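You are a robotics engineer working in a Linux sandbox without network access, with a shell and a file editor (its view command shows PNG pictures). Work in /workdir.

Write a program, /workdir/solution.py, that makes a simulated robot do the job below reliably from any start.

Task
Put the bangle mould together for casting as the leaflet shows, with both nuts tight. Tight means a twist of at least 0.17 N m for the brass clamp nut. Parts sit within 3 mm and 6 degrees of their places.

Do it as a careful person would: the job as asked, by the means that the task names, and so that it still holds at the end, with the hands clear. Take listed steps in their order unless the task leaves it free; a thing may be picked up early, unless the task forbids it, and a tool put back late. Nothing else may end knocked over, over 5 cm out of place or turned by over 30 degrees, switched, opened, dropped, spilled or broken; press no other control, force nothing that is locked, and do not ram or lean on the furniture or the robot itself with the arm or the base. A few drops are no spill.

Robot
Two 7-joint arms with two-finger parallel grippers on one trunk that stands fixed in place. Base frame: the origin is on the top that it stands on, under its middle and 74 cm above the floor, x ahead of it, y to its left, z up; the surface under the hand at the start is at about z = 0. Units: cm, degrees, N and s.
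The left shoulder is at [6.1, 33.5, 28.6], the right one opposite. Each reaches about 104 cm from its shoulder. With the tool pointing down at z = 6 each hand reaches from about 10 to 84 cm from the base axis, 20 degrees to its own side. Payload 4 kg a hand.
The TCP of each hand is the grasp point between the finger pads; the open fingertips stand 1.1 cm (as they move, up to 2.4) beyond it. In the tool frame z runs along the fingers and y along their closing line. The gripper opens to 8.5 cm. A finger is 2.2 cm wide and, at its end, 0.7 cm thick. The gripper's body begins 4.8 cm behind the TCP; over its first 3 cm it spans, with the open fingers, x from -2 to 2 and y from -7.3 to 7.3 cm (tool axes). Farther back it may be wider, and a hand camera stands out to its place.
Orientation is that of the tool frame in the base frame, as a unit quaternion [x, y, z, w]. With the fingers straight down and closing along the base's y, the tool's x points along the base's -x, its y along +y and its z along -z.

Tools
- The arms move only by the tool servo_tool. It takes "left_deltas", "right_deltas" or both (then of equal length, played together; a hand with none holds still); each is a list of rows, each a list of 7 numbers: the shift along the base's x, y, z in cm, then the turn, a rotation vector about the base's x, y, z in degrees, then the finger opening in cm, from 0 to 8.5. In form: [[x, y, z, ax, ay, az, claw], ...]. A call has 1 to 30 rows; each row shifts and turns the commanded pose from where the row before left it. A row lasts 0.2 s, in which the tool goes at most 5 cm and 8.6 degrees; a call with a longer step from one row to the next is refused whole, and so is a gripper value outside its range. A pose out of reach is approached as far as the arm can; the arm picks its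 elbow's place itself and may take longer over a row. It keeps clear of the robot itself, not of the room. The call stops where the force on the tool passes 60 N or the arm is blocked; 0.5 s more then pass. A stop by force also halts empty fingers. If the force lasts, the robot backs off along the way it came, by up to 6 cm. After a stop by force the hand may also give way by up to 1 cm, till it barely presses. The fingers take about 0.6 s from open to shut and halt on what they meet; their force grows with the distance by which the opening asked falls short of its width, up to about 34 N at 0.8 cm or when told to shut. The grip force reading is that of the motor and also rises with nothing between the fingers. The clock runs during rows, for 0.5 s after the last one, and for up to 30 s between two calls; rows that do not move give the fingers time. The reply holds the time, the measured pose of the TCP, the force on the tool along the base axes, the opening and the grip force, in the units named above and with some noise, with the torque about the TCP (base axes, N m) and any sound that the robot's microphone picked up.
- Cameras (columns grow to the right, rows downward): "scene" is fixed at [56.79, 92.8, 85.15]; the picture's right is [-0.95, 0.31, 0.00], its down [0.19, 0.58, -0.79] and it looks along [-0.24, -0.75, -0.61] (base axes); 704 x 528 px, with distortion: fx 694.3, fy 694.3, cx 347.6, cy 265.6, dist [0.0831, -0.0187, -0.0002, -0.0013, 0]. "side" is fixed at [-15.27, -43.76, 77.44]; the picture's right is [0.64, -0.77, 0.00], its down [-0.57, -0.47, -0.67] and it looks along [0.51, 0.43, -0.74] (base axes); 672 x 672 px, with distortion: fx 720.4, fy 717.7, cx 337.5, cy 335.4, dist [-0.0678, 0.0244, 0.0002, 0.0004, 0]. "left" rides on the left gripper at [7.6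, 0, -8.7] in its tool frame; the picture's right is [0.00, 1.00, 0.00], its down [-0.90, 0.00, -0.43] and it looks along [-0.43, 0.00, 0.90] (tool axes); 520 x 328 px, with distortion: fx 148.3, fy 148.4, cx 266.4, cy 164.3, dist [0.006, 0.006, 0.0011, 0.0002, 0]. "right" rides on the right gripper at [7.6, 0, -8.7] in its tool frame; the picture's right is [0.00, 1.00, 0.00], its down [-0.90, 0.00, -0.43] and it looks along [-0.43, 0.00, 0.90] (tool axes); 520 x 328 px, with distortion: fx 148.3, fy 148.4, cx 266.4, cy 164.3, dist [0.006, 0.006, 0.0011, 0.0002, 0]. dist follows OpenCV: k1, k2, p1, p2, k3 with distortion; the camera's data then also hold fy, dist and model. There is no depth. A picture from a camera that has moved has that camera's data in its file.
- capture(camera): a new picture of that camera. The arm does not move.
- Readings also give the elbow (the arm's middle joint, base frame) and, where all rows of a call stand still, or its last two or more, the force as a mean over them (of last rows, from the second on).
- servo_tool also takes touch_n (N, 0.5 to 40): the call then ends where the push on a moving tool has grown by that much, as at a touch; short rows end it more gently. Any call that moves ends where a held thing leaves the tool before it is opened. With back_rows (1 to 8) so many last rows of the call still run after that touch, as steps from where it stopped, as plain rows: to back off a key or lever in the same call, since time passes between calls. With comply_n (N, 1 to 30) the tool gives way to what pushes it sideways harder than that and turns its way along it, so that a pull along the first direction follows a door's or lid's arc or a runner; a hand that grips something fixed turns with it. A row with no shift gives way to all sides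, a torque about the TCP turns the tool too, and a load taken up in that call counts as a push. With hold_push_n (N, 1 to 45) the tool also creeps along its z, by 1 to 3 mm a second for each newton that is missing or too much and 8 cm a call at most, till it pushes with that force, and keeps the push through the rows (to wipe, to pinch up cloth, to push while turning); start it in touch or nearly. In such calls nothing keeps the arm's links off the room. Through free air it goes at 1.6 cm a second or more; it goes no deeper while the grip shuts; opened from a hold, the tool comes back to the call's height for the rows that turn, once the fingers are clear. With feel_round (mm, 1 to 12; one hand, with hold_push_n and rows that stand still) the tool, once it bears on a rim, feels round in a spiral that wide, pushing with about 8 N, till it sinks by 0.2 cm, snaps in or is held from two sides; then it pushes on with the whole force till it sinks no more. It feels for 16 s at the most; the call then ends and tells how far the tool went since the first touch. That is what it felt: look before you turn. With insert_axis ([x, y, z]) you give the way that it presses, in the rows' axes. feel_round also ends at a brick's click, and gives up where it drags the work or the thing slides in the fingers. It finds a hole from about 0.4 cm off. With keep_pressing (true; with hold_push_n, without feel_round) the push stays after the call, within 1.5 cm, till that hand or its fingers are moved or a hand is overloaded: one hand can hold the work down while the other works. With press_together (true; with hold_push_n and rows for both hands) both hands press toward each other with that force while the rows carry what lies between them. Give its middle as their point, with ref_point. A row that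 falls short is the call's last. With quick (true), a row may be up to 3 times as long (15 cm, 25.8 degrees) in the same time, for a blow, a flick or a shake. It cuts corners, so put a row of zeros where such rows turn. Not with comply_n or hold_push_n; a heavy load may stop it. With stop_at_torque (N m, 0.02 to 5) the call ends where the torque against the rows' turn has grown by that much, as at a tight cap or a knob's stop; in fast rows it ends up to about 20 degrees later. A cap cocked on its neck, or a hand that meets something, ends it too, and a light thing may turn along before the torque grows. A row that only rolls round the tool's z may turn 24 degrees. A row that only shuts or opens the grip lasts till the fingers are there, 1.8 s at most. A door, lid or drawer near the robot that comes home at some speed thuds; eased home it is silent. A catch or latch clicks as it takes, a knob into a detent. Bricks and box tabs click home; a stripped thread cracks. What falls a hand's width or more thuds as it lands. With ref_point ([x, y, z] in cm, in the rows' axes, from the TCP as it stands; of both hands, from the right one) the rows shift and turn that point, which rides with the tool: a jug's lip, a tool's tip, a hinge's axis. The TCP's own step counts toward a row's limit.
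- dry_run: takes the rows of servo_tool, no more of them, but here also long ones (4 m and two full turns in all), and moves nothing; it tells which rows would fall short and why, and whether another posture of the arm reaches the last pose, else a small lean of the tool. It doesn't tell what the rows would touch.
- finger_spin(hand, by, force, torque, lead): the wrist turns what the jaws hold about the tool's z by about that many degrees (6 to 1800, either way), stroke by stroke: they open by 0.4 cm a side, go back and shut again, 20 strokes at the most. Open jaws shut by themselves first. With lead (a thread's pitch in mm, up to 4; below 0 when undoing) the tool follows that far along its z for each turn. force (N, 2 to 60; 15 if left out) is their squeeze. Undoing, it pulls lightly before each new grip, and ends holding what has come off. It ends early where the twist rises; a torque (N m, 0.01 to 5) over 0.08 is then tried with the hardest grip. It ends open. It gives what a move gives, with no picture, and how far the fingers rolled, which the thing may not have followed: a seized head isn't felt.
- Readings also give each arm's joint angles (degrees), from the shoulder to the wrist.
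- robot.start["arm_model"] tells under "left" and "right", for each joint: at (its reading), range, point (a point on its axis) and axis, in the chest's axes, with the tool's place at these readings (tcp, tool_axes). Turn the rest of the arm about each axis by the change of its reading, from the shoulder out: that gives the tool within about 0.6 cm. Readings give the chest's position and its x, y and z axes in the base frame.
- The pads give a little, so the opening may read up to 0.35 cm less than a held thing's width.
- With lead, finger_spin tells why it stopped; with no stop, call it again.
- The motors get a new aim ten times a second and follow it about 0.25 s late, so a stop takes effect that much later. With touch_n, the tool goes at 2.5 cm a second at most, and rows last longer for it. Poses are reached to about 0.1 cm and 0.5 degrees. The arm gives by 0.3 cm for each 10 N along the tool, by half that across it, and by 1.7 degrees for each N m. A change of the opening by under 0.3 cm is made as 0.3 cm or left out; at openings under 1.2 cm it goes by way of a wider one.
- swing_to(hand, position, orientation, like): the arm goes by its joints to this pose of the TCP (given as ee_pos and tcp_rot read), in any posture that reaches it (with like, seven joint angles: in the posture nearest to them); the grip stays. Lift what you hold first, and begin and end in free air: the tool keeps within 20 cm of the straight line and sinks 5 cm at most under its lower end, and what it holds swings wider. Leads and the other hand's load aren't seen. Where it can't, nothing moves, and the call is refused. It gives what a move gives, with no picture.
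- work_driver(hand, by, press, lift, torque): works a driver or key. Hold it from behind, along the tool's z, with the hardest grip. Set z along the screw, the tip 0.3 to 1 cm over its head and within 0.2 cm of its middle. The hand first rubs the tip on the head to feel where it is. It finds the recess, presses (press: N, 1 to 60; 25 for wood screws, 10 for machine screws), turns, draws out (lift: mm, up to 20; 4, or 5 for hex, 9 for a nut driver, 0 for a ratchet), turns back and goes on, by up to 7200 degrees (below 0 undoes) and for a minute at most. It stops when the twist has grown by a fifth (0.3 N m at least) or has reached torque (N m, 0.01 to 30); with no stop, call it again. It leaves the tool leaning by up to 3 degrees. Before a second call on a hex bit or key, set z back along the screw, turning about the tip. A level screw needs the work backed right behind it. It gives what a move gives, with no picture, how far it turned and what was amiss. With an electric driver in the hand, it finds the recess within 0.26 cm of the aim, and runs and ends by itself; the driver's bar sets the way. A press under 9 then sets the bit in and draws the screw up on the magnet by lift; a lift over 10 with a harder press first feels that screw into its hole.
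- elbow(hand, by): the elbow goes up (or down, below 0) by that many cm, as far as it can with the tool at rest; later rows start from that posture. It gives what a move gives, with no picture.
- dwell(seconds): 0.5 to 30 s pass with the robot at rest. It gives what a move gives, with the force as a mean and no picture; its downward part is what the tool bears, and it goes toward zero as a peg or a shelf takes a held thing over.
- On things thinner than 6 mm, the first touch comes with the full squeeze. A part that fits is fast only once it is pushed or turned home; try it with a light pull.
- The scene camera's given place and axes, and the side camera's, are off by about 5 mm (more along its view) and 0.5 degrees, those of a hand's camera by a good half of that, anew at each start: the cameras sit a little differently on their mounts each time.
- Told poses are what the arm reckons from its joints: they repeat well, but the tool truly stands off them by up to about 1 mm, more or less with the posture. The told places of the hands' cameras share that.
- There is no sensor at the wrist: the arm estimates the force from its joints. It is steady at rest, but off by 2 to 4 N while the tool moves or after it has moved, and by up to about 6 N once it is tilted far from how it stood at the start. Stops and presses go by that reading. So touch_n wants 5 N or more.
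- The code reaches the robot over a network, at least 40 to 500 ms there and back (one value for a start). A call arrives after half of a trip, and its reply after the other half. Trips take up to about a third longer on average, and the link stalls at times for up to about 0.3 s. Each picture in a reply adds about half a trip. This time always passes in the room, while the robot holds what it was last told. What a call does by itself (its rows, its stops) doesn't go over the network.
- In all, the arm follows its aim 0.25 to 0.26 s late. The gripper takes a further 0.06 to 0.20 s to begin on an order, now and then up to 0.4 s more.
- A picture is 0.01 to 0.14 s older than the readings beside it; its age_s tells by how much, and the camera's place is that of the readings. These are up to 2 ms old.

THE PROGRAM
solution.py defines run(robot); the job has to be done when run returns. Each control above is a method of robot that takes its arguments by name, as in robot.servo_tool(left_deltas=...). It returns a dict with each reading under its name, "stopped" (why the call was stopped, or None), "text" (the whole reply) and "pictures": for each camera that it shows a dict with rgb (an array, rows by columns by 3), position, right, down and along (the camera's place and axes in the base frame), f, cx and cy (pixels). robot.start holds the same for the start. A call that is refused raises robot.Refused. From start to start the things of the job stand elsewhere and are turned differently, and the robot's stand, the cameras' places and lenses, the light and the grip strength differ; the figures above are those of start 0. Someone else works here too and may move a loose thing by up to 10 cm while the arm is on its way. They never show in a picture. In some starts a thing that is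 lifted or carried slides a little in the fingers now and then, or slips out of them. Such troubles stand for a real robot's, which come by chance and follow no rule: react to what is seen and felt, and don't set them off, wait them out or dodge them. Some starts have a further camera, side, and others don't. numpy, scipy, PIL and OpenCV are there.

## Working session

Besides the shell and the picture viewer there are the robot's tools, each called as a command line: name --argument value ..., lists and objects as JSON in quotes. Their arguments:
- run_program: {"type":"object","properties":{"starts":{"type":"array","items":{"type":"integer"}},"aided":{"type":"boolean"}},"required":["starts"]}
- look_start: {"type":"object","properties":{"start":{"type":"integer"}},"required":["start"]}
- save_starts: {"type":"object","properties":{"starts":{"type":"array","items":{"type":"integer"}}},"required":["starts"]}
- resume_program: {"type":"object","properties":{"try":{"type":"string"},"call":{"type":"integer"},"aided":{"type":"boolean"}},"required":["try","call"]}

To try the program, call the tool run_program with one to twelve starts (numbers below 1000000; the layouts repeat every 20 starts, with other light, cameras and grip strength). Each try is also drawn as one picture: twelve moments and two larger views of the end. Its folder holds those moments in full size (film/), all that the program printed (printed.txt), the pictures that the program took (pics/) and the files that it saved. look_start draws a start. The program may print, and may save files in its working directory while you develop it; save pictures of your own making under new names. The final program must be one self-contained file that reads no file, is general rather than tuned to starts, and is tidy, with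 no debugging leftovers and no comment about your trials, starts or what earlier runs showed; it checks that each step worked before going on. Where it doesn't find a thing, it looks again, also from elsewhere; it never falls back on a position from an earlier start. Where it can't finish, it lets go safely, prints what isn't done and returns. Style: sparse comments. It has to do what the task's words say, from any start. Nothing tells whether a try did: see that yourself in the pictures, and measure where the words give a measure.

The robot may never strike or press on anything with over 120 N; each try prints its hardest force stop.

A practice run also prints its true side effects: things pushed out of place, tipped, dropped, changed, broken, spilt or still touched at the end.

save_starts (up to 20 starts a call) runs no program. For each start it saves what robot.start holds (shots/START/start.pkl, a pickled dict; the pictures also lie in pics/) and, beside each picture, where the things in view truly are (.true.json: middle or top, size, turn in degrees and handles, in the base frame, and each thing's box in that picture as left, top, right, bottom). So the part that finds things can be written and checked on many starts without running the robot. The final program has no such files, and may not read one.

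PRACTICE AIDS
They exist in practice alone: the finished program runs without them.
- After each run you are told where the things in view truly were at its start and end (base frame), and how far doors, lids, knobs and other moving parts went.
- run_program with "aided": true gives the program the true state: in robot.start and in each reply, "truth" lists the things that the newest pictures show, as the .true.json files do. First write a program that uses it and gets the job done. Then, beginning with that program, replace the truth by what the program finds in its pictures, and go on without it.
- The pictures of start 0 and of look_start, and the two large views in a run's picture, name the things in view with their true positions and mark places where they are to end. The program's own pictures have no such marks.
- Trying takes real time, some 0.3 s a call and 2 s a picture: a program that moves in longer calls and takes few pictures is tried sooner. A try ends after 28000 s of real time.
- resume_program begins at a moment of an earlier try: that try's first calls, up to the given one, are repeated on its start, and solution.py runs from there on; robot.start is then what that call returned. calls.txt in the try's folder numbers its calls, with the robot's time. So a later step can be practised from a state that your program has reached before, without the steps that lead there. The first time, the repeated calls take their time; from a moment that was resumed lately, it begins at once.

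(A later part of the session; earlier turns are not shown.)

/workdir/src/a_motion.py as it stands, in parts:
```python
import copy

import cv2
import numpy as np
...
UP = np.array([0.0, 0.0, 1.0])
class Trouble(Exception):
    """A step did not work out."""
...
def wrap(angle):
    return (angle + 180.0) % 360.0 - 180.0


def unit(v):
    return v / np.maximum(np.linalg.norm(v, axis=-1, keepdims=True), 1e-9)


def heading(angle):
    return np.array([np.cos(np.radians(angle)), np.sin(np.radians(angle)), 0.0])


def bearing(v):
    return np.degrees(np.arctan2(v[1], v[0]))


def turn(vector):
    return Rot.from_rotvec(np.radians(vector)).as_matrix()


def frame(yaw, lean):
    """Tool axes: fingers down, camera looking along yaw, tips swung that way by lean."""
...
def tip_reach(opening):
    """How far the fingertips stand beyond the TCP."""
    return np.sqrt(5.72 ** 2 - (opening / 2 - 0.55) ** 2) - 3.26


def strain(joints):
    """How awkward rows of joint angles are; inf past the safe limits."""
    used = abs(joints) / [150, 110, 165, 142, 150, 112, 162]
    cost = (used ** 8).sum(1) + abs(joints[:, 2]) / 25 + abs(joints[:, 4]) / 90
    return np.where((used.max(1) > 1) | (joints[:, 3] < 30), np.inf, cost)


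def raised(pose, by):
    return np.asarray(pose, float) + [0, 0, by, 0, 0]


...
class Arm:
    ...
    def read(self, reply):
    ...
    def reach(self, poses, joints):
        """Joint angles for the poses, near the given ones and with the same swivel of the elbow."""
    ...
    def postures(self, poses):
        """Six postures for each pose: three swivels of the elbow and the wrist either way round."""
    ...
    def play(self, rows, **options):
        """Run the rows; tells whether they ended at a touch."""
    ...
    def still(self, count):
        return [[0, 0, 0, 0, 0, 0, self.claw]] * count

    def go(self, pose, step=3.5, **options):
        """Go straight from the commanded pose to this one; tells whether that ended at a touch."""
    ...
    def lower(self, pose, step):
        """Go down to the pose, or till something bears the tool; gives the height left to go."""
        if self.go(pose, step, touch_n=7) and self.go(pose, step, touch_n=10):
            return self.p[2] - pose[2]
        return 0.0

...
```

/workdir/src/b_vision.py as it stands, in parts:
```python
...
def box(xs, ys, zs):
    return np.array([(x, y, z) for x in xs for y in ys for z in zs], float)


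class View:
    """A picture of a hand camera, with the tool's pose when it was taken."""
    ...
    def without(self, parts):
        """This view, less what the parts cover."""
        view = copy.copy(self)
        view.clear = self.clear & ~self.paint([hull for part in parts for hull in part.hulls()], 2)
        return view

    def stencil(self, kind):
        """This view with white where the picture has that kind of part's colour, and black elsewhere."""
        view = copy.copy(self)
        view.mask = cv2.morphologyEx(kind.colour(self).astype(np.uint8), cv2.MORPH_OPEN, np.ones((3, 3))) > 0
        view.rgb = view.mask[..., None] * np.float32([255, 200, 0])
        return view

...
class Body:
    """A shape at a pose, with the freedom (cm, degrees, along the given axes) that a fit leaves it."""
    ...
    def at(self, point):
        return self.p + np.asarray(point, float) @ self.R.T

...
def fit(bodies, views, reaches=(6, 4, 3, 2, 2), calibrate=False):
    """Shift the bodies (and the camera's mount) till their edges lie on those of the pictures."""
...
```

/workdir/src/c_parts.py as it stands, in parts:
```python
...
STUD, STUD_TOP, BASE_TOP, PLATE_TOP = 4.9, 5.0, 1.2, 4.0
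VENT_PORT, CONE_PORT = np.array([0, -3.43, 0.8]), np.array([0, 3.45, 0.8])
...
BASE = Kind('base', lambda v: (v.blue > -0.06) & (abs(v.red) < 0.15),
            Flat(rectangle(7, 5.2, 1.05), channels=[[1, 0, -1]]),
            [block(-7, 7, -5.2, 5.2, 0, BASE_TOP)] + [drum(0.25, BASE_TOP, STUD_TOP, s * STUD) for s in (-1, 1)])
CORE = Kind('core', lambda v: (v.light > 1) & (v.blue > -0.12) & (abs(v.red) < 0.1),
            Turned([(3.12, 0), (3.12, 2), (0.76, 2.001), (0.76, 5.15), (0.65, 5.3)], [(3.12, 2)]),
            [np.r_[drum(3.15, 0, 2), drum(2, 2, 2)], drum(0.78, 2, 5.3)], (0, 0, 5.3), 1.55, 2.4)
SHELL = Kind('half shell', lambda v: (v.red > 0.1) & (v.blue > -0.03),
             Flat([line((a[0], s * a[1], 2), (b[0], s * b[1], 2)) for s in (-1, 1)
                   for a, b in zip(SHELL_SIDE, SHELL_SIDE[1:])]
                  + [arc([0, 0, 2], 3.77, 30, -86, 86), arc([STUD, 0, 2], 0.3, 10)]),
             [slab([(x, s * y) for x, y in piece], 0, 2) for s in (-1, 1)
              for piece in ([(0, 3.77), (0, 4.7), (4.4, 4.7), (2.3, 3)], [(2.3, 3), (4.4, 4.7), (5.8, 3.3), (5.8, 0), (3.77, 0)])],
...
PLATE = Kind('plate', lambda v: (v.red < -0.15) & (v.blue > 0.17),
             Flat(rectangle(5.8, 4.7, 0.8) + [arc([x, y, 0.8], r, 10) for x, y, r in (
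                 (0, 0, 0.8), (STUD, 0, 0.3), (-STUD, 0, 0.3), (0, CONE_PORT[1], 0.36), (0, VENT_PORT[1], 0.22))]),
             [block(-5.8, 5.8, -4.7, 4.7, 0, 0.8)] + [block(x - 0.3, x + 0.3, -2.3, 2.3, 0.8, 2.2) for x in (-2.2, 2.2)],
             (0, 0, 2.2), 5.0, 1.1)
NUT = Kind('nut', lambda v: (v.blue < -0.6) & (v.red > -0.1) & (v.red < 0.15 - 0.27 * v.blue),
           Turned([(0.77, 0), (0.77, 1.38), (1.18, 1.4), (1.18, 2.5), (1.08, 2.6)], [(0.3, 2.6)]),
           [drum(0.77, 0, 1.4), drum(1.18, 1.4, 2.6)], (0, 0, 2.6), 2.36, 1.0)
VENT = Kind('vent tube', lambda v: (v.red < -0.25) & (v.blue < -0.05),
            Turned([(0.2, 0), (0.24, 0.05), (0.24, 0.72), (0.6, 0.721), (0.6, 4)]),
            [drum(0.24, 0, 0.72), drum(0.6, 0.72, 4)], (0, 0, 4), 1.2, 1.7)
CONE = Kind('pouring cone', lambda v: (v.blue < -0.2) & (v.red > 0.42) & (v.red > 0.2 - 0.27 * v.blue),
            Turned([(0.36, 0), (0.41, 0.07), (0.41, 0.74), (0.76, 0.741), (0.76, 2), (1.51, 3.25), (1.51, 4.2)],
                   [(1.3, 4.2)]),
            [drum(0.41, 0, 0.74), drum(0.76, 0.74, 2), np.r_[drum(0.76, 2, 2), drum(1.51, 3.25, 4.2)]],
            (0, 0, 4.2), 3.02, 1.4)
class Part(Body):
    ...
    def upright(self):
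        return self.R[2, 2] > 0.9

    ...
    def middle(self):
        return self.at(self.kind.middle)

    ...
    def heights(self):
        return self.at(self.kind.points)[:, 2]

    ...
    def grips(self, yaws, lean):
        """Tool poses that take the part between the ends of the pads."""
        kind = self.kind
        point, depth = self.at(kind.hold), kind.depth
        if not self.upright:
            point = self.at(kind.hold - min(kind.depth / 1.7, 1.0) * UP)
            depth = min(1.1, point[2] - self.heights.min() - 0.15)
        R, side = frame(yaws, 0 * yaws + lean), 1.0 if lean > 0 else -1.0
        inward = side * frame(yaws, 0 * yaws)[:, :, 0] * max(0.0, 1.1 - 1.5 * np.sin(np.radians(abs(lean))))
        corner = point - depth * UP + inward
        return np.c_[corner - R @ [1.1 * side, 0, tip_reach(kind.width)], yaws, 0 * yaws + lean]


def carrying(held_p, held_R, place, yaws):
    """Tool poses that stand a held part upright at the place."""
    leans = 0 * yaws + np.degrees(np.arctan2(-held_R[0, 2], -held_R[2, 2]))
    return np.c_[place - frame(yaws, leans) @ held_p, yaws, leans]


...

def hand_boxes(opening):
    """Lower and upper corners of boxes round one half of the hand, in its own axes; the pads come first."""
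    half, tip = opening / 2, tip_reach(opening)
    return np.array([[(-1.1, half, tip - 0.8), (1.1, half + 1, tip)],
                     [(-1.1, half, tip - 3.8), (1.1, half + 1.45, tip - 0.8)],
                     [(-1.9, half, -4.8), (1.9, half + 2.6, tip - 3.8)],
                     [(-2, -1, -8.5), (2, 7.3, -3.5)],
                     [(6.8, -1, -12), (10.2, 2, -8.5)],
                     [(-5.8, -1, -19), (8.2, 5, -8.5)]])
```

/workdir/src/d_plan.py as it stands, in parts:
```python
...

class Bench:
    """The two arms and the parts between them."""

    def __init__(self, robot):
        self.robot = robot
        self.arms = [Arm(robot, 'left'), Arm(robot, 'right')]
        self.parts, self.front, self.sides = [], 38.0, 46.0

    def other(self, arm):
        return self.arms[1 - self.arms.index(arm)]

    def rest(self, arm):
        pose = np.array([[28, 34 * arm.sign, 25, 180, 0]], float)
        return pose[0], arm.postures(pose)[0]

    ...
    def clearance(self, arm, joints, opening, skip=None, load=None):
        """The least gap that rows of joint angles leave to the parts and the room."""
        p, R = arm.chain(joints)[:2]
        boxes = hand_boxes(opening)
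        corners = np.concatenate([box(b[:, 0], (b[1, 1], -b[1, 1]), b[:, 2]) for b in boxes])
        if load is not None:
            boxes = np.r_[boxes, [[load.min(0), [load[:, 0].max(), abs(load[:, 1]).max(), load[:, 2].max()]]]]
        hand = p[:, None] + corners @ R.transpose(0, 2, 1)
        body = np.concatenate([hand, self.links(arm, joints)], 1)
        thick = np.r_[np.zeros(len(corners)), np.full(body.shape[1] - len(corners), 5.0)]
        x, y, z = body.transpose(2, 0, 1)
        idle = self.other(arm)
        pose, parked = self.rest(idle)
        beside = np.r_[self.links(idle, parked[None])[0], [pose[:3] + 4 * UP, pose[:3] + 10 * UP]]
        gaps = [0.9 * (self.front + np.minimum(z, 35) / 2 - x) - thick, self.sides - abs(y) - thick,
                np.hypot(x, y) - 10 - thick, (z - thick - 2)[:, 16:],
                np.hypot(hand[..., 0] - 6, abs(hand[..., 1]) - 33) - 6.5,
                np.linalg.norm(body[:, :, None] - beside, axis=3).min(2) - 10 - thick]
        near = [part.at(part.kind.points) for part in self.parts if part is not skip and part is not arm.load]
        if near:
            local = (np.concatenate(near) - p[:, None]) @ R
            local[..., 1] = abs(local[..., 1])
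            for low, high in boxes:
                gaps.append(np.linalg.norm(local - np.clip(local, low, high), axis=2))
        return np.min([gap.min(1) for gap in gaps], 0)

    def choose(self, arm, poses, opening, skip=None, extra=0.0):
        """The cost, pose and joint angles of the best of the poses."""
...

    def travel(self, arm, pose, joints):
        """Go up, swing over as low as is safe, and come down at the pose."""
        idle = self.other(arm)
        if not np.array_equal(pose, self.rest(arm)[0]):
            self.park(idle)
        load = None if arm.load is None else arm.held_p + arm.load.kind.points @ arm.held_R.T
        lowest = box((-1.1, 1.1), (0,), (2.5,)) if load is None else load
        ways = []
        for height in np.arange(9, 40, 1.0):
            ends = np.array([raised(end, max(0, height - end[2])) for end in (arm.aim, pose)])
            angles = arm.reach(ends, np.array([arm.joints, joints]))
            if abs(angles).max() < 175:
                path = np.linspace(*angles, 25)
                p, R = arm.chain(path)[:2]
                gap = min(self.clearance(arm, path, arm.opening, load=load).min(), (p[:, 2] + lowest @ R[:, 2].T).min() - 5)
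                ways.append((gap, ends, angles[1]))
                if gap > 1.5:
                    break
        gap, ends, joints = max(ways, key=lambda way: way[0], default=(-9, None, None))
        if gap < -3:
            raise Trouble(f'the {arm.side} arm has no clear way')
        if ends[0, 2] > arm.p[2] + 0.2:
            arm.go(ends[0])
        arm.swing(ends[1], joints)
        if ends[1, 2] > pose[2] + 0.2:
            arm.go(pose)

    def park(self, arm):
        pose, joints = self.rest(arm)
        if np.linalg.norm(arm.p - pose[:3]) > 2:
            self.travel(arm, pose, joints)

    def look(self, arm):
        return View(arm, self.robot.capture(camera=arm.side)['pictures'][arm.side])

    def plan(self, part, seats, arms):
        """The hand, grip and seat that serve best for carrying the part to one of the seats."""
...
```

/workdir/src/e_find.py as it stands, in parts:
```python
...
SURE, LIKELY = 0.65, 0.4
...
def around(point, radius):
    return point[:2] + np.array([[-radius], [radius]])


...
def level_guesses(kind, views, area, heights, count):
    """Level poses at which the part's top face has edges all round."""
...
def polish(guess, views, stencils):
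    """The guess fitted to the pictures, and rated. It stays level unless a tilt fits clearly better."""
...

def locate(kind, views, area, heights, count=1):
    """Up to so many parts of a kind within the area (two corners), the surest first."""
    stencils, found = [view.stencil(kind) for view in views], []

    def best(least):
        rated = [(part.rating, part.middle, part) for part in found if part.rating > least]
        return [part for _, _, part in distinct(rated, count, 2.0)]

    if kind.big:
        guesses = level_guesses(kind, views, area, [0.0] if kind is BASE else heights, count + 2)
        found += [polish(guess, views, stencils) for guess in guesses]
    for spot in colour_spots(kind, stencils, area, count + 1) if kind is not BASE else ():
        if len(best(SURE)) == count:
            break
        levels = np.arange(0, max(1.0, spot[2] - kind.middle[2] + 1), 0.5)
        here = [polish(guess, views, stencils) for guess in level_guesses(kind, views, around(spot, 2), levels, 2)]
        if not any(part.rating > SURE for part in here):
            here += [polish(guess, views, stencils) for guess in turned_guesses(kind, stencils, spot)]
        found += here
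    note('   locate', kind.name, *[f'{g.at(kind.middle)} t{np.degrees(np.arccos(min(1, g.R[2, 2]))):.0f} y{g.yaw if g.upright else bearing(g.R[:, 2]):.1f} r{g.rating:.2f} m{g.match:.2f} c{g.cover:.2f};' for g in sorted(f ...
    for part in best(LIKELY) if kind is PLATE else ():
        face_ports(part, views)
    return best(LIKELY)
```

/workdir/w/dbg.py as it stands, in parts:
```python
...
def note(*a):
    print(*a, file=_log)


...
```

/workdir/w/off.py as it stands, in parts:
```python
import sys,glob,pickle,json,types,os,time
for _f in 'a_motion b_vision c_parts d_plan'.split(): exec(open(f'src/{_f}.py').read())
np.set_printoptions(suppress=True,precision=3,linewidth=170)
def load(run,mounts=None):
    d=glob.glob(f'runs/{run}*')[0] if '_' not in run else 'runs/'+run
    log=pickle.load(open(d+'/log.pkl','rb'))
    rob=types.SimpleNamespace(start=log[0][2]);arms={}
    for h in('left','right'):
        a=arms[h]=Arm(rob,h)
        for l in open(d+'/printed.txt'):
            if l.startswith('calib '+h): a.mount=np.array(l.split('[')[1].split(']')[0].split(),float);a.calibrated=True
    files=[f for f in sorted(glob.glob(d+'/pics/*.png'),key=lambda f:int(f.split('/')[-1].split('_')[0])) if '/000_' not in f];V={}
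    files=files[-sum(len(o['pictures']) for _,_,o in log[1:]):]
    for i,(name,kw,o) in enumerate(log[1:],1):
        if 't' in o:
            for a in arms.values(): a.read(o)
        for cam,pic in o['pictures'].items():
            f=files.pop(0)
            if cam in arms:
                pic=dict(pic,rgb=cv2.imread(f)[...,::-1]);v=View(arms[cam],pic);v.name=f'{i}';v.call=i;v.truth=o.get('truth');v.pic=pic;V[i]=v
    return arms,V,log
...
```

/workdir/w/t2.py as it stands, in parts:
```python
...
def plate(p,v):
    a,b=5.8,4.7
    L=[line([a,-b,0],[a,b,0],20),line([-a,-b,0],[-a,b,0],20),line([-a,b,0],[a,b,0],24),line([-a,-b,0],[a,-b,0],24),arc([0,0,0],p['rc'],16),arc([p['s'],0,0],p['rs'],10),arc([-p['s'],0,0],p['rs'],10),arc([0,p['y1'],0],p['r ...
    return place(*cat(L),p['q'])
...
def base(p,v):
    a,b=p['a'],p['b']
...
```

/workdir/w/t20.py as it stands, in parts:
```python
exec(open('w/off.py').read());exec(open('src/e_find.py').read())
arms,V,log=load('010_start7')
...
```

```bash
cd /workdir && python - <<'E'
s=open('src/c_parts.py').read()
i=s.index("def carrying(");j=s.index("def hand_boxes(")
s=s[:i]+'''class Load:
    """A part as the jaws hold and square it: its pose in the tool's axes."""

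    def __init__(self, part, tool_p, tool_R):
        self.part, self.kind, self.seen, self.sure = part, part.kind, None, part.level
        self.inverted, self.origin, self.floor = part.R[2, 2] < -0.6, part.middle, part.heights.min()
        self.pinch = self.kind.hold - self.kind.depth / 2 * UP
        R = tool_R.T @ part.R
        axis, across = unit(R[:, 2] * [1, 0, 1]), np.array([0, 1.0 if R[1, 0] > 0 else -1.0, 0])
        self.R = np.c_[across, np.cross(axis, across), axis]
        self.p = (part.at(self.pinch) - tool_p) @ tool_R * [1, 0, 1] - self.R @ self.pinch

    @property
    def points(self):
        return self.p + self.kind.points @ self.R.T

    @property
    def lean(self):
        """The tool's lean at which the part stands upright."""
        return np.degrees(np.arctan2(-self.R[0, 2], -self.R[2, 2]))

    def yaw_for(self, part_yaw):
        return part_yaw - 90 * self.R[1, 0]

    def over(self, place, yaws):
        """Tool poses that stand the part at the place."""
        yaws = np.atleast_1d(yaws)
        leans = np.full(len(yaws), self.lean)
        return np.c_[place - frame(yaws, leans) @ self.p, yaws, leans]

    def laid(self, yaws):
        """Tool poses that lay the part on its side where it was taken from."""
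        leans = np.full(len(yaws), self.lean - 90 * np.sign(self.lean))
        points = self.points @ frame(yaws, leans).transpose(0, 2, 1)
        return np.c_[self.origin[:2] - points.mean(1)[:, :2], self.floor - points[..., 2].min(1), yaws, leans]


'''+s[j:]
open('src/c_parts.py','w').write(s)

s=open('src/d_plan.py').read()
s=s.replace("self.parts, self.front, self.sides = [], 38.0, 46.0","self.parts, self.blocked, self.front, self.sides = [], [], 38.0, 46.0")
s=s.replace("if part is not skip and part is not arm.load]","if part is not skip]")
s=s.replace('''        load = None if arm.load is None else arm.held_p + arm.load.kind.points @ arm.held_R.T
        lowest = box((-1.1, 1.1), (0,), (2.5,)) if load is None else load
''','''        held, load = (arm.load.part, arm.load.points) if arm.load else (None, None)
''')
s=s.replace('''                gap = min(self.clearance(arm, path, arm.opening, load=load).min(), (p[:, 2] + lowest @ R[:, 2].T).min() - 5)
''','''                gap = min(self.clearance(arm, path, arm.opening, held, load).min(), self.lowest(arm, p, R) - 5)
''')
s=s.replace('''    def travel(self''','''    def lowest(self, arm, p, R):
        """The least height of the fingertips and the load at rows of tool poses."""
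        points = np.r_[box((-1.1, 1.1), (0,), (2.5,)), arm.load.points if arm.load else np.zeros((0, 3))]
        return (p[:, 2] + points @ R[:, 2].T).min()

    def travel(self''')
s=s.replace('''        idle = self.other(arm)
        if not np.array_equal(pose, self.rest(arm)[0]):
            self.park(idle)
''','''        if not np.array_equal(pose, self.rest(arm)[0]):
            self.park(self.other(arm))
''')
s=s.replace("if np.linalg.norm(arm.p - pose[:3]) > 2:","if np.linalg.norm(arm.p - pose[:3]) > 2 or abs(arm.joints - joints).max() > 30:")
i=s.index("    def look(self")
s=s[:i]+'''    def plan(self, part, seats):
        """The hand, grip, joint angles and seat that serve best for carrying the part to one of the seats."""
        kind, best = part.kind, (np.inf,)
        lying = kind.round and abs(part.R[2, 2]) < 0.9
        if kind.round and not lying:
            groups = [EVERY_WAY]
        else:
            groups = (bearing(part.R[:, 2]) if lying else part.yaw + 90) + np.array([[0.0], [180.0]])
        ideal = 0 if part.upright or not kind.round else -40
        for lean in sorted(np.arange(-55, 56, 5.0), key=lambda lean: abs(lean + 0.1 - ideal)):
            slant = abs(lean - ideal) / 15 if ideal else abs(lean) / 8 + 2 * bool(lean)
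            if slant > best[0] or (not ideal and abs(lean) > 40):
                break
            for arm, yaws in itertools.product(self.arms, groups):
                grips = part.grips(yaws, lean)
                tried = sum(6.0 * (np.linalg.norm(grips[:, :2] - pose[:2], axis=1) < 4)
                            * (abs(wrap(2 * (yaws - pose[3]))) < 50) for pose in self.blocked)
                cost, grip, joints = self.choose(arm, grips, kind.opening, part, tried)
                cost += slant + max(0.0, -arm.sign * part.p[1]) / 4
                for seat in seats if cost < best[0] else ():
                    total = cost + self.landing(arm, Load(part, grip[:3], frame(*grip[3:])), seat)[0]
                    if total < best[0]:
                        best = (total, arm, grip, joints, seat)
        if len(best) == 1:
            raise Trouble(f'no hand can take the {kind.name} where it is')
        return best[1:]

    def landing(self, arm, load, seat):
        yaws = EVERY_WAY if load.kind.round else load.yaw_for(seat.yaw)
        poses = load.laid(yaws) if load.inverted else load.over(seat.p + seat.short * UP, yaws)
        return self.choose(arm, poses, load.kind.width + 0.6, load.part)
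'''
s=s.replace("class Bench:","EVERY_WAY = np.arange(0, 360, 15.0)\n\n\nclass Bench:")
open('src/d_plan.py','w').write(s)
s=open('src/a_motion.py').read()
s=s.replace("import copy\n","import copy\nimport itertools\n")
open('src/a_motion.py','w').write(s)
s=open('src/c_parts.py').read()
s=s.replace("        if not self.upright:\n            point","        if kind.round and not self.upright:\n            point")
open('src/c_parts.py','w').write(s)
s=open('src/e_find.py').read()
s=s.replace("def locate(kind, views, area, heights, count=1):","def locate(kind, views, area, heights, count=1, hints=()):")
s=s.replace('''    stencils, found = [view.stencil(kind) for view in views], []
''','''    stencils = [view.stencil(kind) for view in views]
    found = [polish(hint, views, stencils) for hint in hints]
''')
s=s.replace('''    if kind.big:
        guesses = level_guesses(kind, views, area, [0.0] if kind is BASE else heights, count + 2)
        found += [polish(guess, views, stencils) for guess in guesses]
''','''    if kind.big:
        found += [polish(guess, views, stencils) for guess in level_guesses(kind, views, area, heights, count + 2)]
''')
open('src/e_find.py','w').write(s)
E
cat > src/f_job.py <<'E'


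# ---------------------------------------------------------------- the job

STEPS = [CORE, SHELL, SHELL, PLATE, NUT, NUT, VENT, CONE]
WORK_AREA = np.array([[9.0, -55.0], [54.0, 55.0]])
SURFACES = (0.3, 1.3, 3.2)
PITCH, NUT_START = 0.1, 0.63


class Seat:
    """Where a part belongs on another. Its foot engages at the height entry, and is let go short of its place."""

    def __init__(self, on, at, turned, entry, short=0.0):
        self.on, self.at, self.turned, self.entry, self.short = on, np.array(at, float), turned, entry, short

    @property
    def p(self):
        return self.on.at(self.at)

    @property
    def yaw(self):
        return self.on.yaw + self.turned

    def holds(self, part):
        """Whether the part sits here; a nut may still stand high on its stud, a shell be askew on it."""
        anchor = np.array([STUD * (part.kind is SHELL), 0, 0])
        off = part.at(anchor) - self.p - turn([0, 0, self.yaw]) @ anchor
        return (np.hypot(*off[:2]) < 0.35 and -0.4 < off[2] < (0.85 if part.kind is NUT else 0.3)
                and part.R[2, 2] > (0.997 if part.kind.big else 0.98)
                and (part.kind.round or abs(wrap(part.yaw - self.yaw)) < 15))


class Job(Bench):

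    def fitted(self, kind):
        return [part for part in self.parts if part.kind is kind and part.fitted]

    def loose(self, kind):
        return [part for part in self.parts if part.kind is kind and not part.fitted]

    def seats(self, kind):
        """The free places for a part of this kind."""
        on = (self.fitted(PLATE) or self.fitted(BASE))[0]
        if kind is CORE:
            return [Seat(on, BASE_TOP * UP, 0, 2.25)]
        if kind is SHELL:
            turns = [first.yaw - on.yaw + 180 for first in self.fitted(SHELL)] or [0, 180]
            return [Seat(on, STUD * (np.round(heading(by)) - heading(by)) + BASE_TOP * UP, by, STUD_TOP, SHELL.depth + 0.15)
                    for by in turns]
        if kind is PLATE:
            return [Seat(on, (BASE_TOP + 2) * UP, by, 6.5) for by in (0, 180)]
        if kind is NUT:
            seats = [Seat(on, (x, 0, 0.8), 0, STUD_TOP, NUT_START) for x in (STUD, -STUD)]
            return [seat for seat in seats if all(np.linalg.norm(seat.p - nut.p) > 3 for nut in self.fitted(NUT))]
        return [Seat(on, (VENT_PORT if kind is VENT else CONE_PORT) - 0.73 * UP, 0, PLATE_TOP)]

    # looking

    def look(self, arm):
        view = View(arm, self.robot.capture(camera=arm.side)['pictures'][arm.side])
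        if arm.load:
            self.check_load(arm, view)
            view = view.without([arm.load.part])
        return view

    def check_load(self, arm, view):
        """Follow a held part that has slid or swung in the fingers."""
        load, kind = arm.load, arm.load.kind
        if not arm.holds(kind.width):
            raise Trouble(f'the {kind.name} slipped out')
        p, R = load.seen or (load.p, load.R)
        fits = []
        for slid, swung in ((0, 0), (0.6, 0), (0, 10), (0, -10), (0.6, 10), (0.6, -10)):
            body = Body(kind.shape, arm.p + arm.R @ p, arm.R @ R, axes=arm.R)
            body.pivot, body.freedom = load.pinch, np.array([0.03 if load.seen and load.sure else 0.3, 0.1, 0.5, 0.5, 5, 0.5])
            body.p, body.R = body.moved(np.array([0, 0, slid, 0, swung, 0]))
            fit([body], [view], (5, 4, 3, 2, 2))
            fits.append(body)
            if body.match > 0.7:
                break
        body = max(fits, key=lambda body: body.match + 0.1 * (body is fits[0]))
        shift = ((body.at(load.pinch) - arm.p) @ arm.R - p - R @ load.pinch) * [1, 0, 1]
        swing = Rot.from_matrix(arm.R.T @ body.R @ R.T).as_rotvec(degrees=True) * [0, 1, 0]
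        changed = np.linalg.norm(shift) > 0.15 or abs(swing[1]) > (1.2 if kind.big else 2.5)
        note('   in hand', shift, swing[1].round(1), f'{body.match:.2f}', 'CHANGED' * bool(changed and load.seen), len(fits))
        if body.match > 0.5 and (changed or not load.seen):
            def moved(p, R):
                return p + R @ load.pinch + shift - turn(swing) @ R @ load.pinch, turn(swing) @ R
            if load.seen or not load.sure:
                load.p, load.R = moved(load.p, load.R)
            p, R = moved(p, R)
        load.seen = p, R
        load.part.p, load.part.R = arm.p + arm.R @ load.p, arm.R @ load.R

    def inspect(self, arm, pose, joints):
        """Look at what lies under the pose from both sides, and then from just above it."""
        near = [part.heights.max() for part in self.parts
                if np.linalg.norm(part.middle - pose[:3]) < 25 and not (arm.load and part is arm.load.part)]
        hover = raised(pose, max(5, max(near, default=0) + 1.5 - self.lowest(arm, pose[None, :3], frame(*pose[3:])[None])))
        poses = np.array([hover + np.r_[9 * heading(pose[3] + way), 0, 0] for way in (40, -40, 90, -90, 0, 135, -135)])
        angles = arm.reach(poses, joints)
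        cost = strain(angles) + np.arange(7) + 50 * (self.clearance(arm, angles, 8.5, arm.load and arm.load.part) < 1)
        ways = [way for way in cost.argsort()[:2] if cost[way] < 50]
        self.travel(arm, *((poses[ways[0]], angles[ways[0]]) if ways else (hover, arm.reach(hover, joints)[0])))
        views = [self.look(arm)]
        for stop in [*poses[ways[1:]], hover]:
            arm.go(stop, 2.5)
            views.append(self.look(arm))
        return views

    def survey(self, sideways=False):
        """Pictures of the whole work area."""
        views = []
        for arm in self.arms:
            arm.claw = 8.5
            for x, y, z in ((26, 4, 22), (26, 19, 22), (28, 34, 25)):
                pose = np.array([x, y * arm.sign, z, 180 - 75 * sideways * arm.sign, 0], float)
                self.travel(arm, pose, arm.postures(pose[None])[0])
                views.append(self.look(arm))
        return views

    def calibrate(self, arm, views):
        """Measure how the camera sits on the hand, from four sides of a flat part."""
        views = [view for view in views if view.arm is arm]
        parts = locate(SHELL, views, WORK_AREA, SURFACES[:1], 2) + locate(PLATE, views, WORK_AREA, SURFACES[:1])
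        parts, bases = [part for part in parts if part.level], locate(BASE, views, WORK_AREA, [0])
        if not parts or not bases:
            return
        self.front = max(part.middle[0] for part in parts + bases) + 7
        part = min(parts, key=lambda part: abs(np.linalg.norm(part.middle - arm.shoulder) - 32))
        out, close = part.middle - arm.shoulder, []
        spot = arm.shoulder + heading(bearing(out)) * max(25.5, np.hypot(*out[:2])) + 9 * UP
        for way in (45, 135, 225, 315):
            pose = np.r_[spot, bearing(out) + way, 0]
            self.travel(arm, pose, arm.postures(pose[None])[0])
            close.append(self.look(arm))
        part.freedom = np.array([1, 1, 0, 0, 0, 5.0])
        fit([part], close, (12, 10, 8, 6, 4, 3), calibrate=True)
        part.freedom[2] = 0.5
        fit([part, bases[0]], views + close, (4, 3, 2, 2), calibrate=True)
        note('   height', part.p, part.match, bases[0].match, arm.mount)
        part.p[2], part.freedom[2] = 0.5 * (part.p[2] > 0.25), 0
        fit([part], close, (4, 3, 2, 2), calibrate=True)
        note('calib', arm.side, arm.mount, part.p, part.yaw, part.match)
        arm.calibrated = part.match > 0.7
        arm.mount = arm.mount * arm.calibrated

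    def track(self, views):
        """Bring the pose of the mould, and of the shells while they show, up to date."""
        mould = [part for part in self.parts if part.fitted]
        guide = (self.fitted(PLATE) or mould)[0]
        poses = [(part.p, part.R) for part in mould]
        p, R = guide.p, guide.R

        def carry(to):
            change = to.R @ R.T
            for part, (old_p, old_R) in zip(mould, poses):
                part.p, part.R = to.p + change @ (old_p - p), change @ old_R

        def guesses():
            yield Part(guide.kind, p, R)
            for guess in level_guesses(guide.kind, views, around(p, 16), [p[2]], 4):
                yield Part(guide.kind, guess.p, guess.R @ turn([0, 0, 180 * (guess.R[:, 0] @ R[:, 0] < 0)]))

        for guess in guesses():
            carry(guess)
            bare = [view.without([part for part in mould if part.p[2] > p[2]]) for view in views]
            fit([guess], bare, (5, 4, 3, 2, 2))
            note('   track', guide.kind.name, guess.p - p, f'{guess.yaw - bearing(R[:, 0]):.2f} m{guess.match:.2f} s{guess.seen:.2f}')
            if guess.match > 0.55:
                carry(guess)
                break
        else:
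            carry(Part(guide.kind, p, R))
            raise Trouble('the mould is not to be seen')
        for shell in self.fitted(SHELL) if guide.kind is BASE else ():
            trial = Body(SHELL.shape, shell.p, shell.R, (0.1, 0.1, 0, 0, 0, 5))
            trial.pivot = np.array([STUD, 0, 0])
            fit([trial], views, (8, 6, 4, 3, 2, 2))
            note('   shell', (trial.p - guide.p) @ guide.R, f'{wrap(2 * (trial.yaw - guide.yaw)) / 2:.2f} m{trial.match:.2f}')
            if trial.match > 0.55:
                shell.p, shell.R = trial.p, trial.R

    def take_stock(self, views):
        """Find the mould and all parts that are still loose."""
        if self.fitted(BASE):
            self.track(views)
        parts = [part for part in self.parts if part.fitted] or locate(BASE, views, WORK_AREA, [0])
        for kind in dict.fromkeys(STEPS) if parts else ():
            missing = STEPS.count(kind) - len(self.fitted(kind))
            if missing:
                parts += locate(kind, [view.without(self.fitted(kind)) for view in views], WORK_AREA, SURFACES, missing)
        self.parts = parts
        self.front = max([self.front] + [part.middle[0] + 6 for part in parts])
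        self.sides = max([self.sides] + [abs(part.middle[1]) + 6 for part in parts])

    def spot(self, part, views):
        """Find the part again, close up; the record of it is replaced or struck out."""
        kind = part.kind
        others = [other for other in self.parts if other.kind is kind and other is not part]
        found = locate(kind, [view.without(others) for view in views], around(part.middle, 13),
                       {0.3, round(part.heights.min(), 1)}, hints=[part] * part.upright)
        self.parts.remove(part)
        if not found:
            raise Trouble(f'the {kind.name} is not where it was')
        for surface in (0.0, 0.5):
            if found[0].level and abs(found[0].p[2] - surface) < 0.2:
                found[0].p[2] = surface
        self.parts.insert(0, found[0])
        return found[0]

    def begin(self):
        """Clear the view, calibrate both cameras and find the base."""
        for arm in self.arms:
            arm.go(raised(arm.aim, max(1, 31 - arm.p[2])))
        for arm in self.arms + self.arms:
            if abs(arm.joints - self.rest(arm)[1]).max() > 30:
                with contextlib.suppress(Trouble):
                    arm.swing(*self.rest(arm))
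        for attempt in range(4):
            with contextlib.suppress(Trouble):
                views = self.survey(attempt % 2)
                for arm in self.arms:
                    if not arm.calibrated:
                        self.calibrate(arm, views)
                if all(arm.calibrated for arm in self.arms):
                    self.take_stock(views)
            if self.parts:
                return
        raise Trouble('the mould and its parts were not found')

    # handling

    def pick(self, arm, part, grip):
        kind = part.kind
        arm.claw = kind.opening
        arm.go(np.r_[grip[:2], arm.aim[2], grip[3:]], 2.0)
        arm.play(arm.still(2))
        left = arm.lower(raised(grip, 1.0), 0.5)
        left = left + 1.0 if left else arm.lower(grip if part.upright else raised(grip, -0.15), 0.25)
        if left > (kind.depth - 0.5 if part.upright else 0.55):
            self.blocked.append(grip)
            raise Trouble(f'something is in the way of the {kind.name}')
        if left:
            arm.go(raised(arm.aim, 0.1))
        arm.grip(kind.width - 1.0)
        if not arm.holds(kind.width):
            arm.grip(kind.opening)
            raise Trouble(f'the fingers missed the {kind.name}')
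        arm.load = Load(part, arm.p, arm.R)
        arm.load.home = arm.aim, arm.joints
        if part.level:
            self.look(arm)
        arm.go(raised(arm.aim, 2.5), 1.0)
        self.look(arm)

    def let_go(self, arm):
        kind, arm.load = arm.load.kind, None
        arm.grip(kind.width + 0.8)
        arm.go(raised(arm.aim, 4.5), 1.0)
        arm.claw = 8.5

    def set_down(self, arm, pose, joints):
        above = raised(pose, 2.5)
        self.travel(arm, above, arm.reach(above, joints)[0])
        arm.lower(raised(pose, -0.3), 0.3)
        arm.load.part.p, arm.load.part.R = arm.p + arm.R @ arm.load.p, arm.R @ arm.load.R
        self.let_go(arm)

    def free_hands(self):
        """Put back whatever is still held, and strike out what has been lost."""
        for arm in self.arms:
            if arm.load and arm.holds(arm.load.kind.width):
                self.set_down(arm, *arm.load.home)
            elif arm.load:
                self.parts.remove(arm.load.part)
                arm.load = None

    def insert(self, arm, seat, yaw):
        """Lower the load into its seat, trying round about while it lands on something; tells whether it went in."""
        load, kind = arm.load, arm.load.kind
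        arm.go(load.over(seat.p * [1, 1, 0] + (seat.entry + 0.8) * UP, yaw)[0], 1.0)
        beyond, threaded = 0.0 if kind is SHELL else 0.4, False
        for k in range(18):
            if k % 6 < 2:
                self.look(arm)
            shift = 0.075 * np.sqrt(k) * heading(137.5 * k) * (0.3 if threaded else 1)
            twist = 0.6 * ((k + 1) // 2 % 5) * (-1) ** k * threaded
            goal = load.over(seat.p + shift + (seat.short - beyond) * UP, yaw + twist)[0]
            arm.go(np.r_[goal[:2], arm.aim[2], goal[3:]], 1.0)
            high = arm.lower(goal, 0.2) - beyond
            note('   lowered', k, round(high, 2))
            if high < 0.2:
                return True
            threaded = not kind.round and seat.p[2] + seat.short + high < seat.entry - 0.5
            arm.go(raised(arm.aim, 0.35), 1.0)
        return False

    def place(self, arm, seat):
        """Carry the load to the seat and leave it there; gives the seat as last seen and the tool's pose and joints."""
        load = arm.load
        for _ in range(3):
            cost, pose, joints = self.landing(arm, load, seat)
            if not np.isfinite(cost):
                break
            expected = seat.p
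            self.track(self.inspect(arm, pose, joints))
            seat = min(self.seats(load.kind), key=lambda new: np.linalg.norm(new.p - seat.p) + abs(wrap(new.yaw - seat.yaw)))
            yaw = pose[3] if load.kind.round else load.yaw_for(seat.yaw)
            note('PLACE', load.kind.name, pose, joints)
            if np.linalg.norm(seat.p - expected) < 1 and abs(load.lean - pose[4]) < 5 and self.insert(arm, seat, yaw):
                self.let_go(arm)
                load.part.p, load.part.R = seat.p + NUT_START * (load.kind is NUT) * UP, turn([0, 0, seat.yaw])
                return pose, joints
        raise Trouble(f'the {load.kind.name} does not go into its place')

    def settled(self, part):
        part.fitted = any(seat.holds(part) for seat in self.seats(part.kind))
        return part.fitted

    def attempt(self, kind):
        """One go at bringing a part of this kind into its place."""
        for sideways in (False, True):
            if not self.loose(kind):
                self.take_stock(self.survey(sideways))
        if not self.loose(kind):
            raise Trouble(f'the {kind.name} is not to be found')
        expected = self.loose(kind)[0]
        if self.settled(expected):
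            return
        arm, grip, joints, seat = self.plan(expected, self.seats(kind))
        note('PICK', kind.name, arm.side, grip, joints)
        part = self.spot(expected, self.inspect(arm, grip, joints))
        if self.settled(part):
            return
        axis = 2 if kind.round else 0
        if np.linalg.norm(part.middle - expected.middle) > 1 or part.R[:, axis] @ expected.R[:, axis] < 0.97:
            raise Trouble(f'the {kind.name} keeps moving')
        askew = bearing(part.R[:, axis]) - bearing(expected.R[:, axis]) if abs(part.R[2, axis]) < 0.9 else 0
        self.pick(arm, part, part.grips(np.array([grip[3] + askew]), grip[4])[0])
        if arm.load.inverted:
            self.set_down(arm, *self.landing(arm, arm.load, seat)[1:])
            raise Trouble(f'the {kind.name} is not yet the right way up')
        views = self.inspect(arm, *self.place(arm, seat))
        part.fitted = True
        try:
            self.track(views)
        finally:
            part.fitted = False
        if not self.settled(self.spot(part, views)):
            raise Trouble(f'the {kind.name} did not stay in its place')

    def persist(self, step, *arguments):
        for _ in range(12):
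            try:
                self.free_hands()
                return step(*arguments)
            except Trouble as trouble:
                note('TROUBLE', trouble)
                last = trouble
        raise last

    def tighten(self, nut):
        """Spin a nut down its stud till the twist rises, and see that it sits on the plate."""
        best = (np.inf,)
        for arm, ahead in itertools.product(self.arms, (-80, -95, -65)):
            stroke = nut.grips(bearing(nut.p - arm.shoulder) + ahead - np.array([0, 80, 160]), 0)
            joints = arm.postures(stroke)[::6]
            cost = strain(joints).sum() + 20 * max(0, 0.5 - self.clearance(arm, joints, 3.8, nut).min())
            best = min(best, (cost, arm, stroke[0], joints[0]), key=lambda option: option[0])
        if len(best) == 1:
            raise Trouble('no hand can turn the nut')
        _, arm, pose, joints = best
        note('SPIN', arm.side, pose, joints)
        high = self.nut_height(nut, self.inspect(arm, pose, joints))
        arm.claw = 3.8
        arm.go(np.r_[nut.p[:2], arm.aim[2:]], 2.0)
        arm.play(arm.still(2))
        for call, torque in enumerate((0.27, 0.27, 0.27, 0.27, 0.21)):
            level = PLATE_TOP + max(0.0, high) + NUT.hold[2] - 0.9 + tip_reach(NUT.width)
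            if call:
                arm.go(np.r_[arm.aim[:2], level, arm.aim[3:]])
            elif arm.lower(np.r_[arm.aim[:2], level, arm.aim[3:]], 0.4):
                raise Trouble('the fingers do not get round the nut')
            before = arm.p[2]
            stopped = arm.call('finger_spin', hand=arm.side, by=1800, force=15, torque=torque, lead=10 * PITCH)
            high, arm.aim, arm.claw = high - (before - arm.p[2]), arm.pose, 3.8
            if stopped:
                break
        arm.go(raised(arm.aim, 4.5), 1.0)
        arm.claw = 8.5
        if self.nut_height(nut, self.inspect(arm, pose, joints)) > 0.25 or 'twist' not in (stopped or ''):
            raise Trouble('a nut is not tight')

    def nut_height(self, nut, views):
        """How far the nut stands above the plate."""
        self.track(views)
        trial = Body(NUT.shape, nut.p, nut.R)
        fits = [polish(Part(NUT, np.r_[nut.p[:2], PLATE_TOP + high], np.eye(3)), views, [view.stencil(NUT) for view in views])
                for high in (0, NUT_START)]
        seen = max(fits, key=lambda part: part.rating)
        note('   nut', seen.p - nut.p, seen.p[2], f'{seen.rating:.2f}')
        if seen.rating < LIKELY or np.linalg.norm((seen.p - nut.p)[:2]) > 0.5:
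            raise Trouble('a nut is not to be seen on its stud')
        nut.p = seen.p
        return nut.p[2] - PLATE_TOP

    def assemble(self):
        self.begin()
        for kind in STEPS:
            self.persist(self.attempt, kind)
            if kind is NUT:
                for nut in self.fitted(NUT):
                    self.persist(self.tighten, nut)


def run(robot):
    job = Job(robot)
    try:
        job.assemble()
        print('The mould is put together and both nuts are tight.')
    except Trouble as trouble:
        print(f'Not finished: {trouble}.')
    with contextlib.suppress(Trouble):
        job.persist(lambda: [job.park(arm) for arm in job.arms])
E
sed -i 's/^import copy$/import contextlib\nimport copy/' src/a_motion.py
cat > w/build.sh <<'E'
#!/bin/bash
# build.sh [extra files...]  : development build
cat src/a_motion.py src/b_vision.py src/c_parts.py src/d_plan.py src/e_find.py src/f_job.py "$@" w/dbg.py > solution.py
python -m py_compile solution.py
E
chmod +x w/build.sh
cat > w/nospin.py <<'E'


Job.tighten = lambda self, nut: None
E
cat > w/p.sh <<'E'
#!/bin/bash
# usage: p.sh run [from-pattern] [width]
sed -n "/${2:-PICK}/,\$p" runs/$1*/debug.txt | grep -v "capture" | sed -e 's/ T \[[^]]*\]//' -e "s/{'position[^}]*}//" -e 's/servo_tool //' -e 's/ J \[[^]]*\]//' -e 's/(.* hand): the force on the tool changed.*/TOUCH/' | cut -c1-${3:-200}
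E
cat > w/n.sh <<'E'
#!/bin/bash
# notes only
awk '/^  #/{n=$1; if ($2!="capture") t=$2; next}{print n, t, $0}' runs/$1*/debug.txt | sed 's/  */ /g' | grep -a "${2:-.}" | cut -c1-${3:-190}
E
chmod +x w/n.sh; sed -i "s#open(d+'/printed.txt')#open(d+('/debug.txt' if os.path.exists(d+'/debug.txt') else '/printed.txt'))#; s/for _f in 'a_motion b_vision c_parts d_plan'/for _f in 'a_motion b_vision c_parts d_plan e_find f_job'/" w/off.py; w/build.sh w/nospin.py; wc -l solution.py
```

```text
1342 solution.py
```

run_program --starts '[40]'

```text
start 40: the program crashed; ended at 146 s after 52 calls; force stops 0; side effects: none; picture: runs/016_start40/film.png
truly, at the start (base frame, cm): mould base plate middle [34.7, 2.3, 2.5], turned -111.0 degrees; mould core middle [22.7, 24.3, 3.2], turned 8.0 degrees; pink half shell middle [33.5, 30.0, 1.5], turned 176.0 degrees; pink half shell middle [32.8, 19.4, 1.5], turned 79.0 degrees; blue mould plate middle [34.8, -20.0, 1.6], turned -90.0 degrees; orange pouring cone middle [23.3, -13.5, 3.1], turned -90.0 degrees; green vent tube middle [24.5, -29.0, 2.5], turned 173.0 degrees; brass clamp nut middle [30.2, -32.5, 1.3], turned 23.0 degrees; brass clamp nut middle [29.1, -11.1, 1.8], turned 4.0 degrees; leaflet middle [55.8, 6.5, 13.3], turned -94.0 degrees; black felt tray middle [30.8, -20.0, 0.9], turned -90.0 degrees; grey felt tray middle [29.9, 25.3, 0.6], turned -101.0 degrees
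truly, at the end (base frame, cm): mould base plate middle [34.7, 2.3, 2.5], turned -111.0 degrees; mould core middle [22.7, 24.3, 3.2], turned 8.0 degrees; pink half shell middle [33.5, 30.0, 1.5], turned 176.0 degrees; pink half shell middle [32.8, 19.4, 1.5], turned 79.0 degrees; blue mould plate middle [34.8, -20.0, 1.6], turned -90.0 degrees; orange pouring cone middle [23.3, -13.5, 3.1], turned -90.0 degrees; green vent tube middle [24.5, -29.0, 2.5], turned 173.0 degrees; brass clamp nut middle [30.2, -32.5, 1.3], turned 23.0 degrees; brass clamp nut middle [29.1, -11.1, 1.8], turned 4.0 degrees; grey felt tray middle [29.9, 25.3, 0.6], turned -101.0 degrees; black felt tray middle [30.8, -20.0, 0.9], turned -90.0 degrees; leaflet middle [55.8, 6.5, 13.3], turned -94.0 degrees
Traceback (most recent call last):
  File "solution.py", line 1340, in run
    _run(spy)
    ~~~~^^^^^
  File "solution.py", line 1297, in run
    job.assemble()
    ~~~~~~~~~~~~^^
  File "solution.py", line 1288, in assemble
    self.persist(self.attempt, kind)
    ~~~~~~~~~~~~^^^^^^^^^^^^^^^^^^^^
  File "solution.py", line 1234, in persist
    return step(*arguments)
  File "solution.py", line 1210, in attempt
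    part = self.spot(expected, self.inspect(arm, grip, joints))
  File "solution.py", line 1079, in spot
    {0.3, round(part.heights.min(), 1)}, hints=[part] * part.upright)
                                               ~~~~~~~^~~~~~~~~~~~~~
TypeError: can't multiply sequence by non-int of type 'numpy.bool'
```

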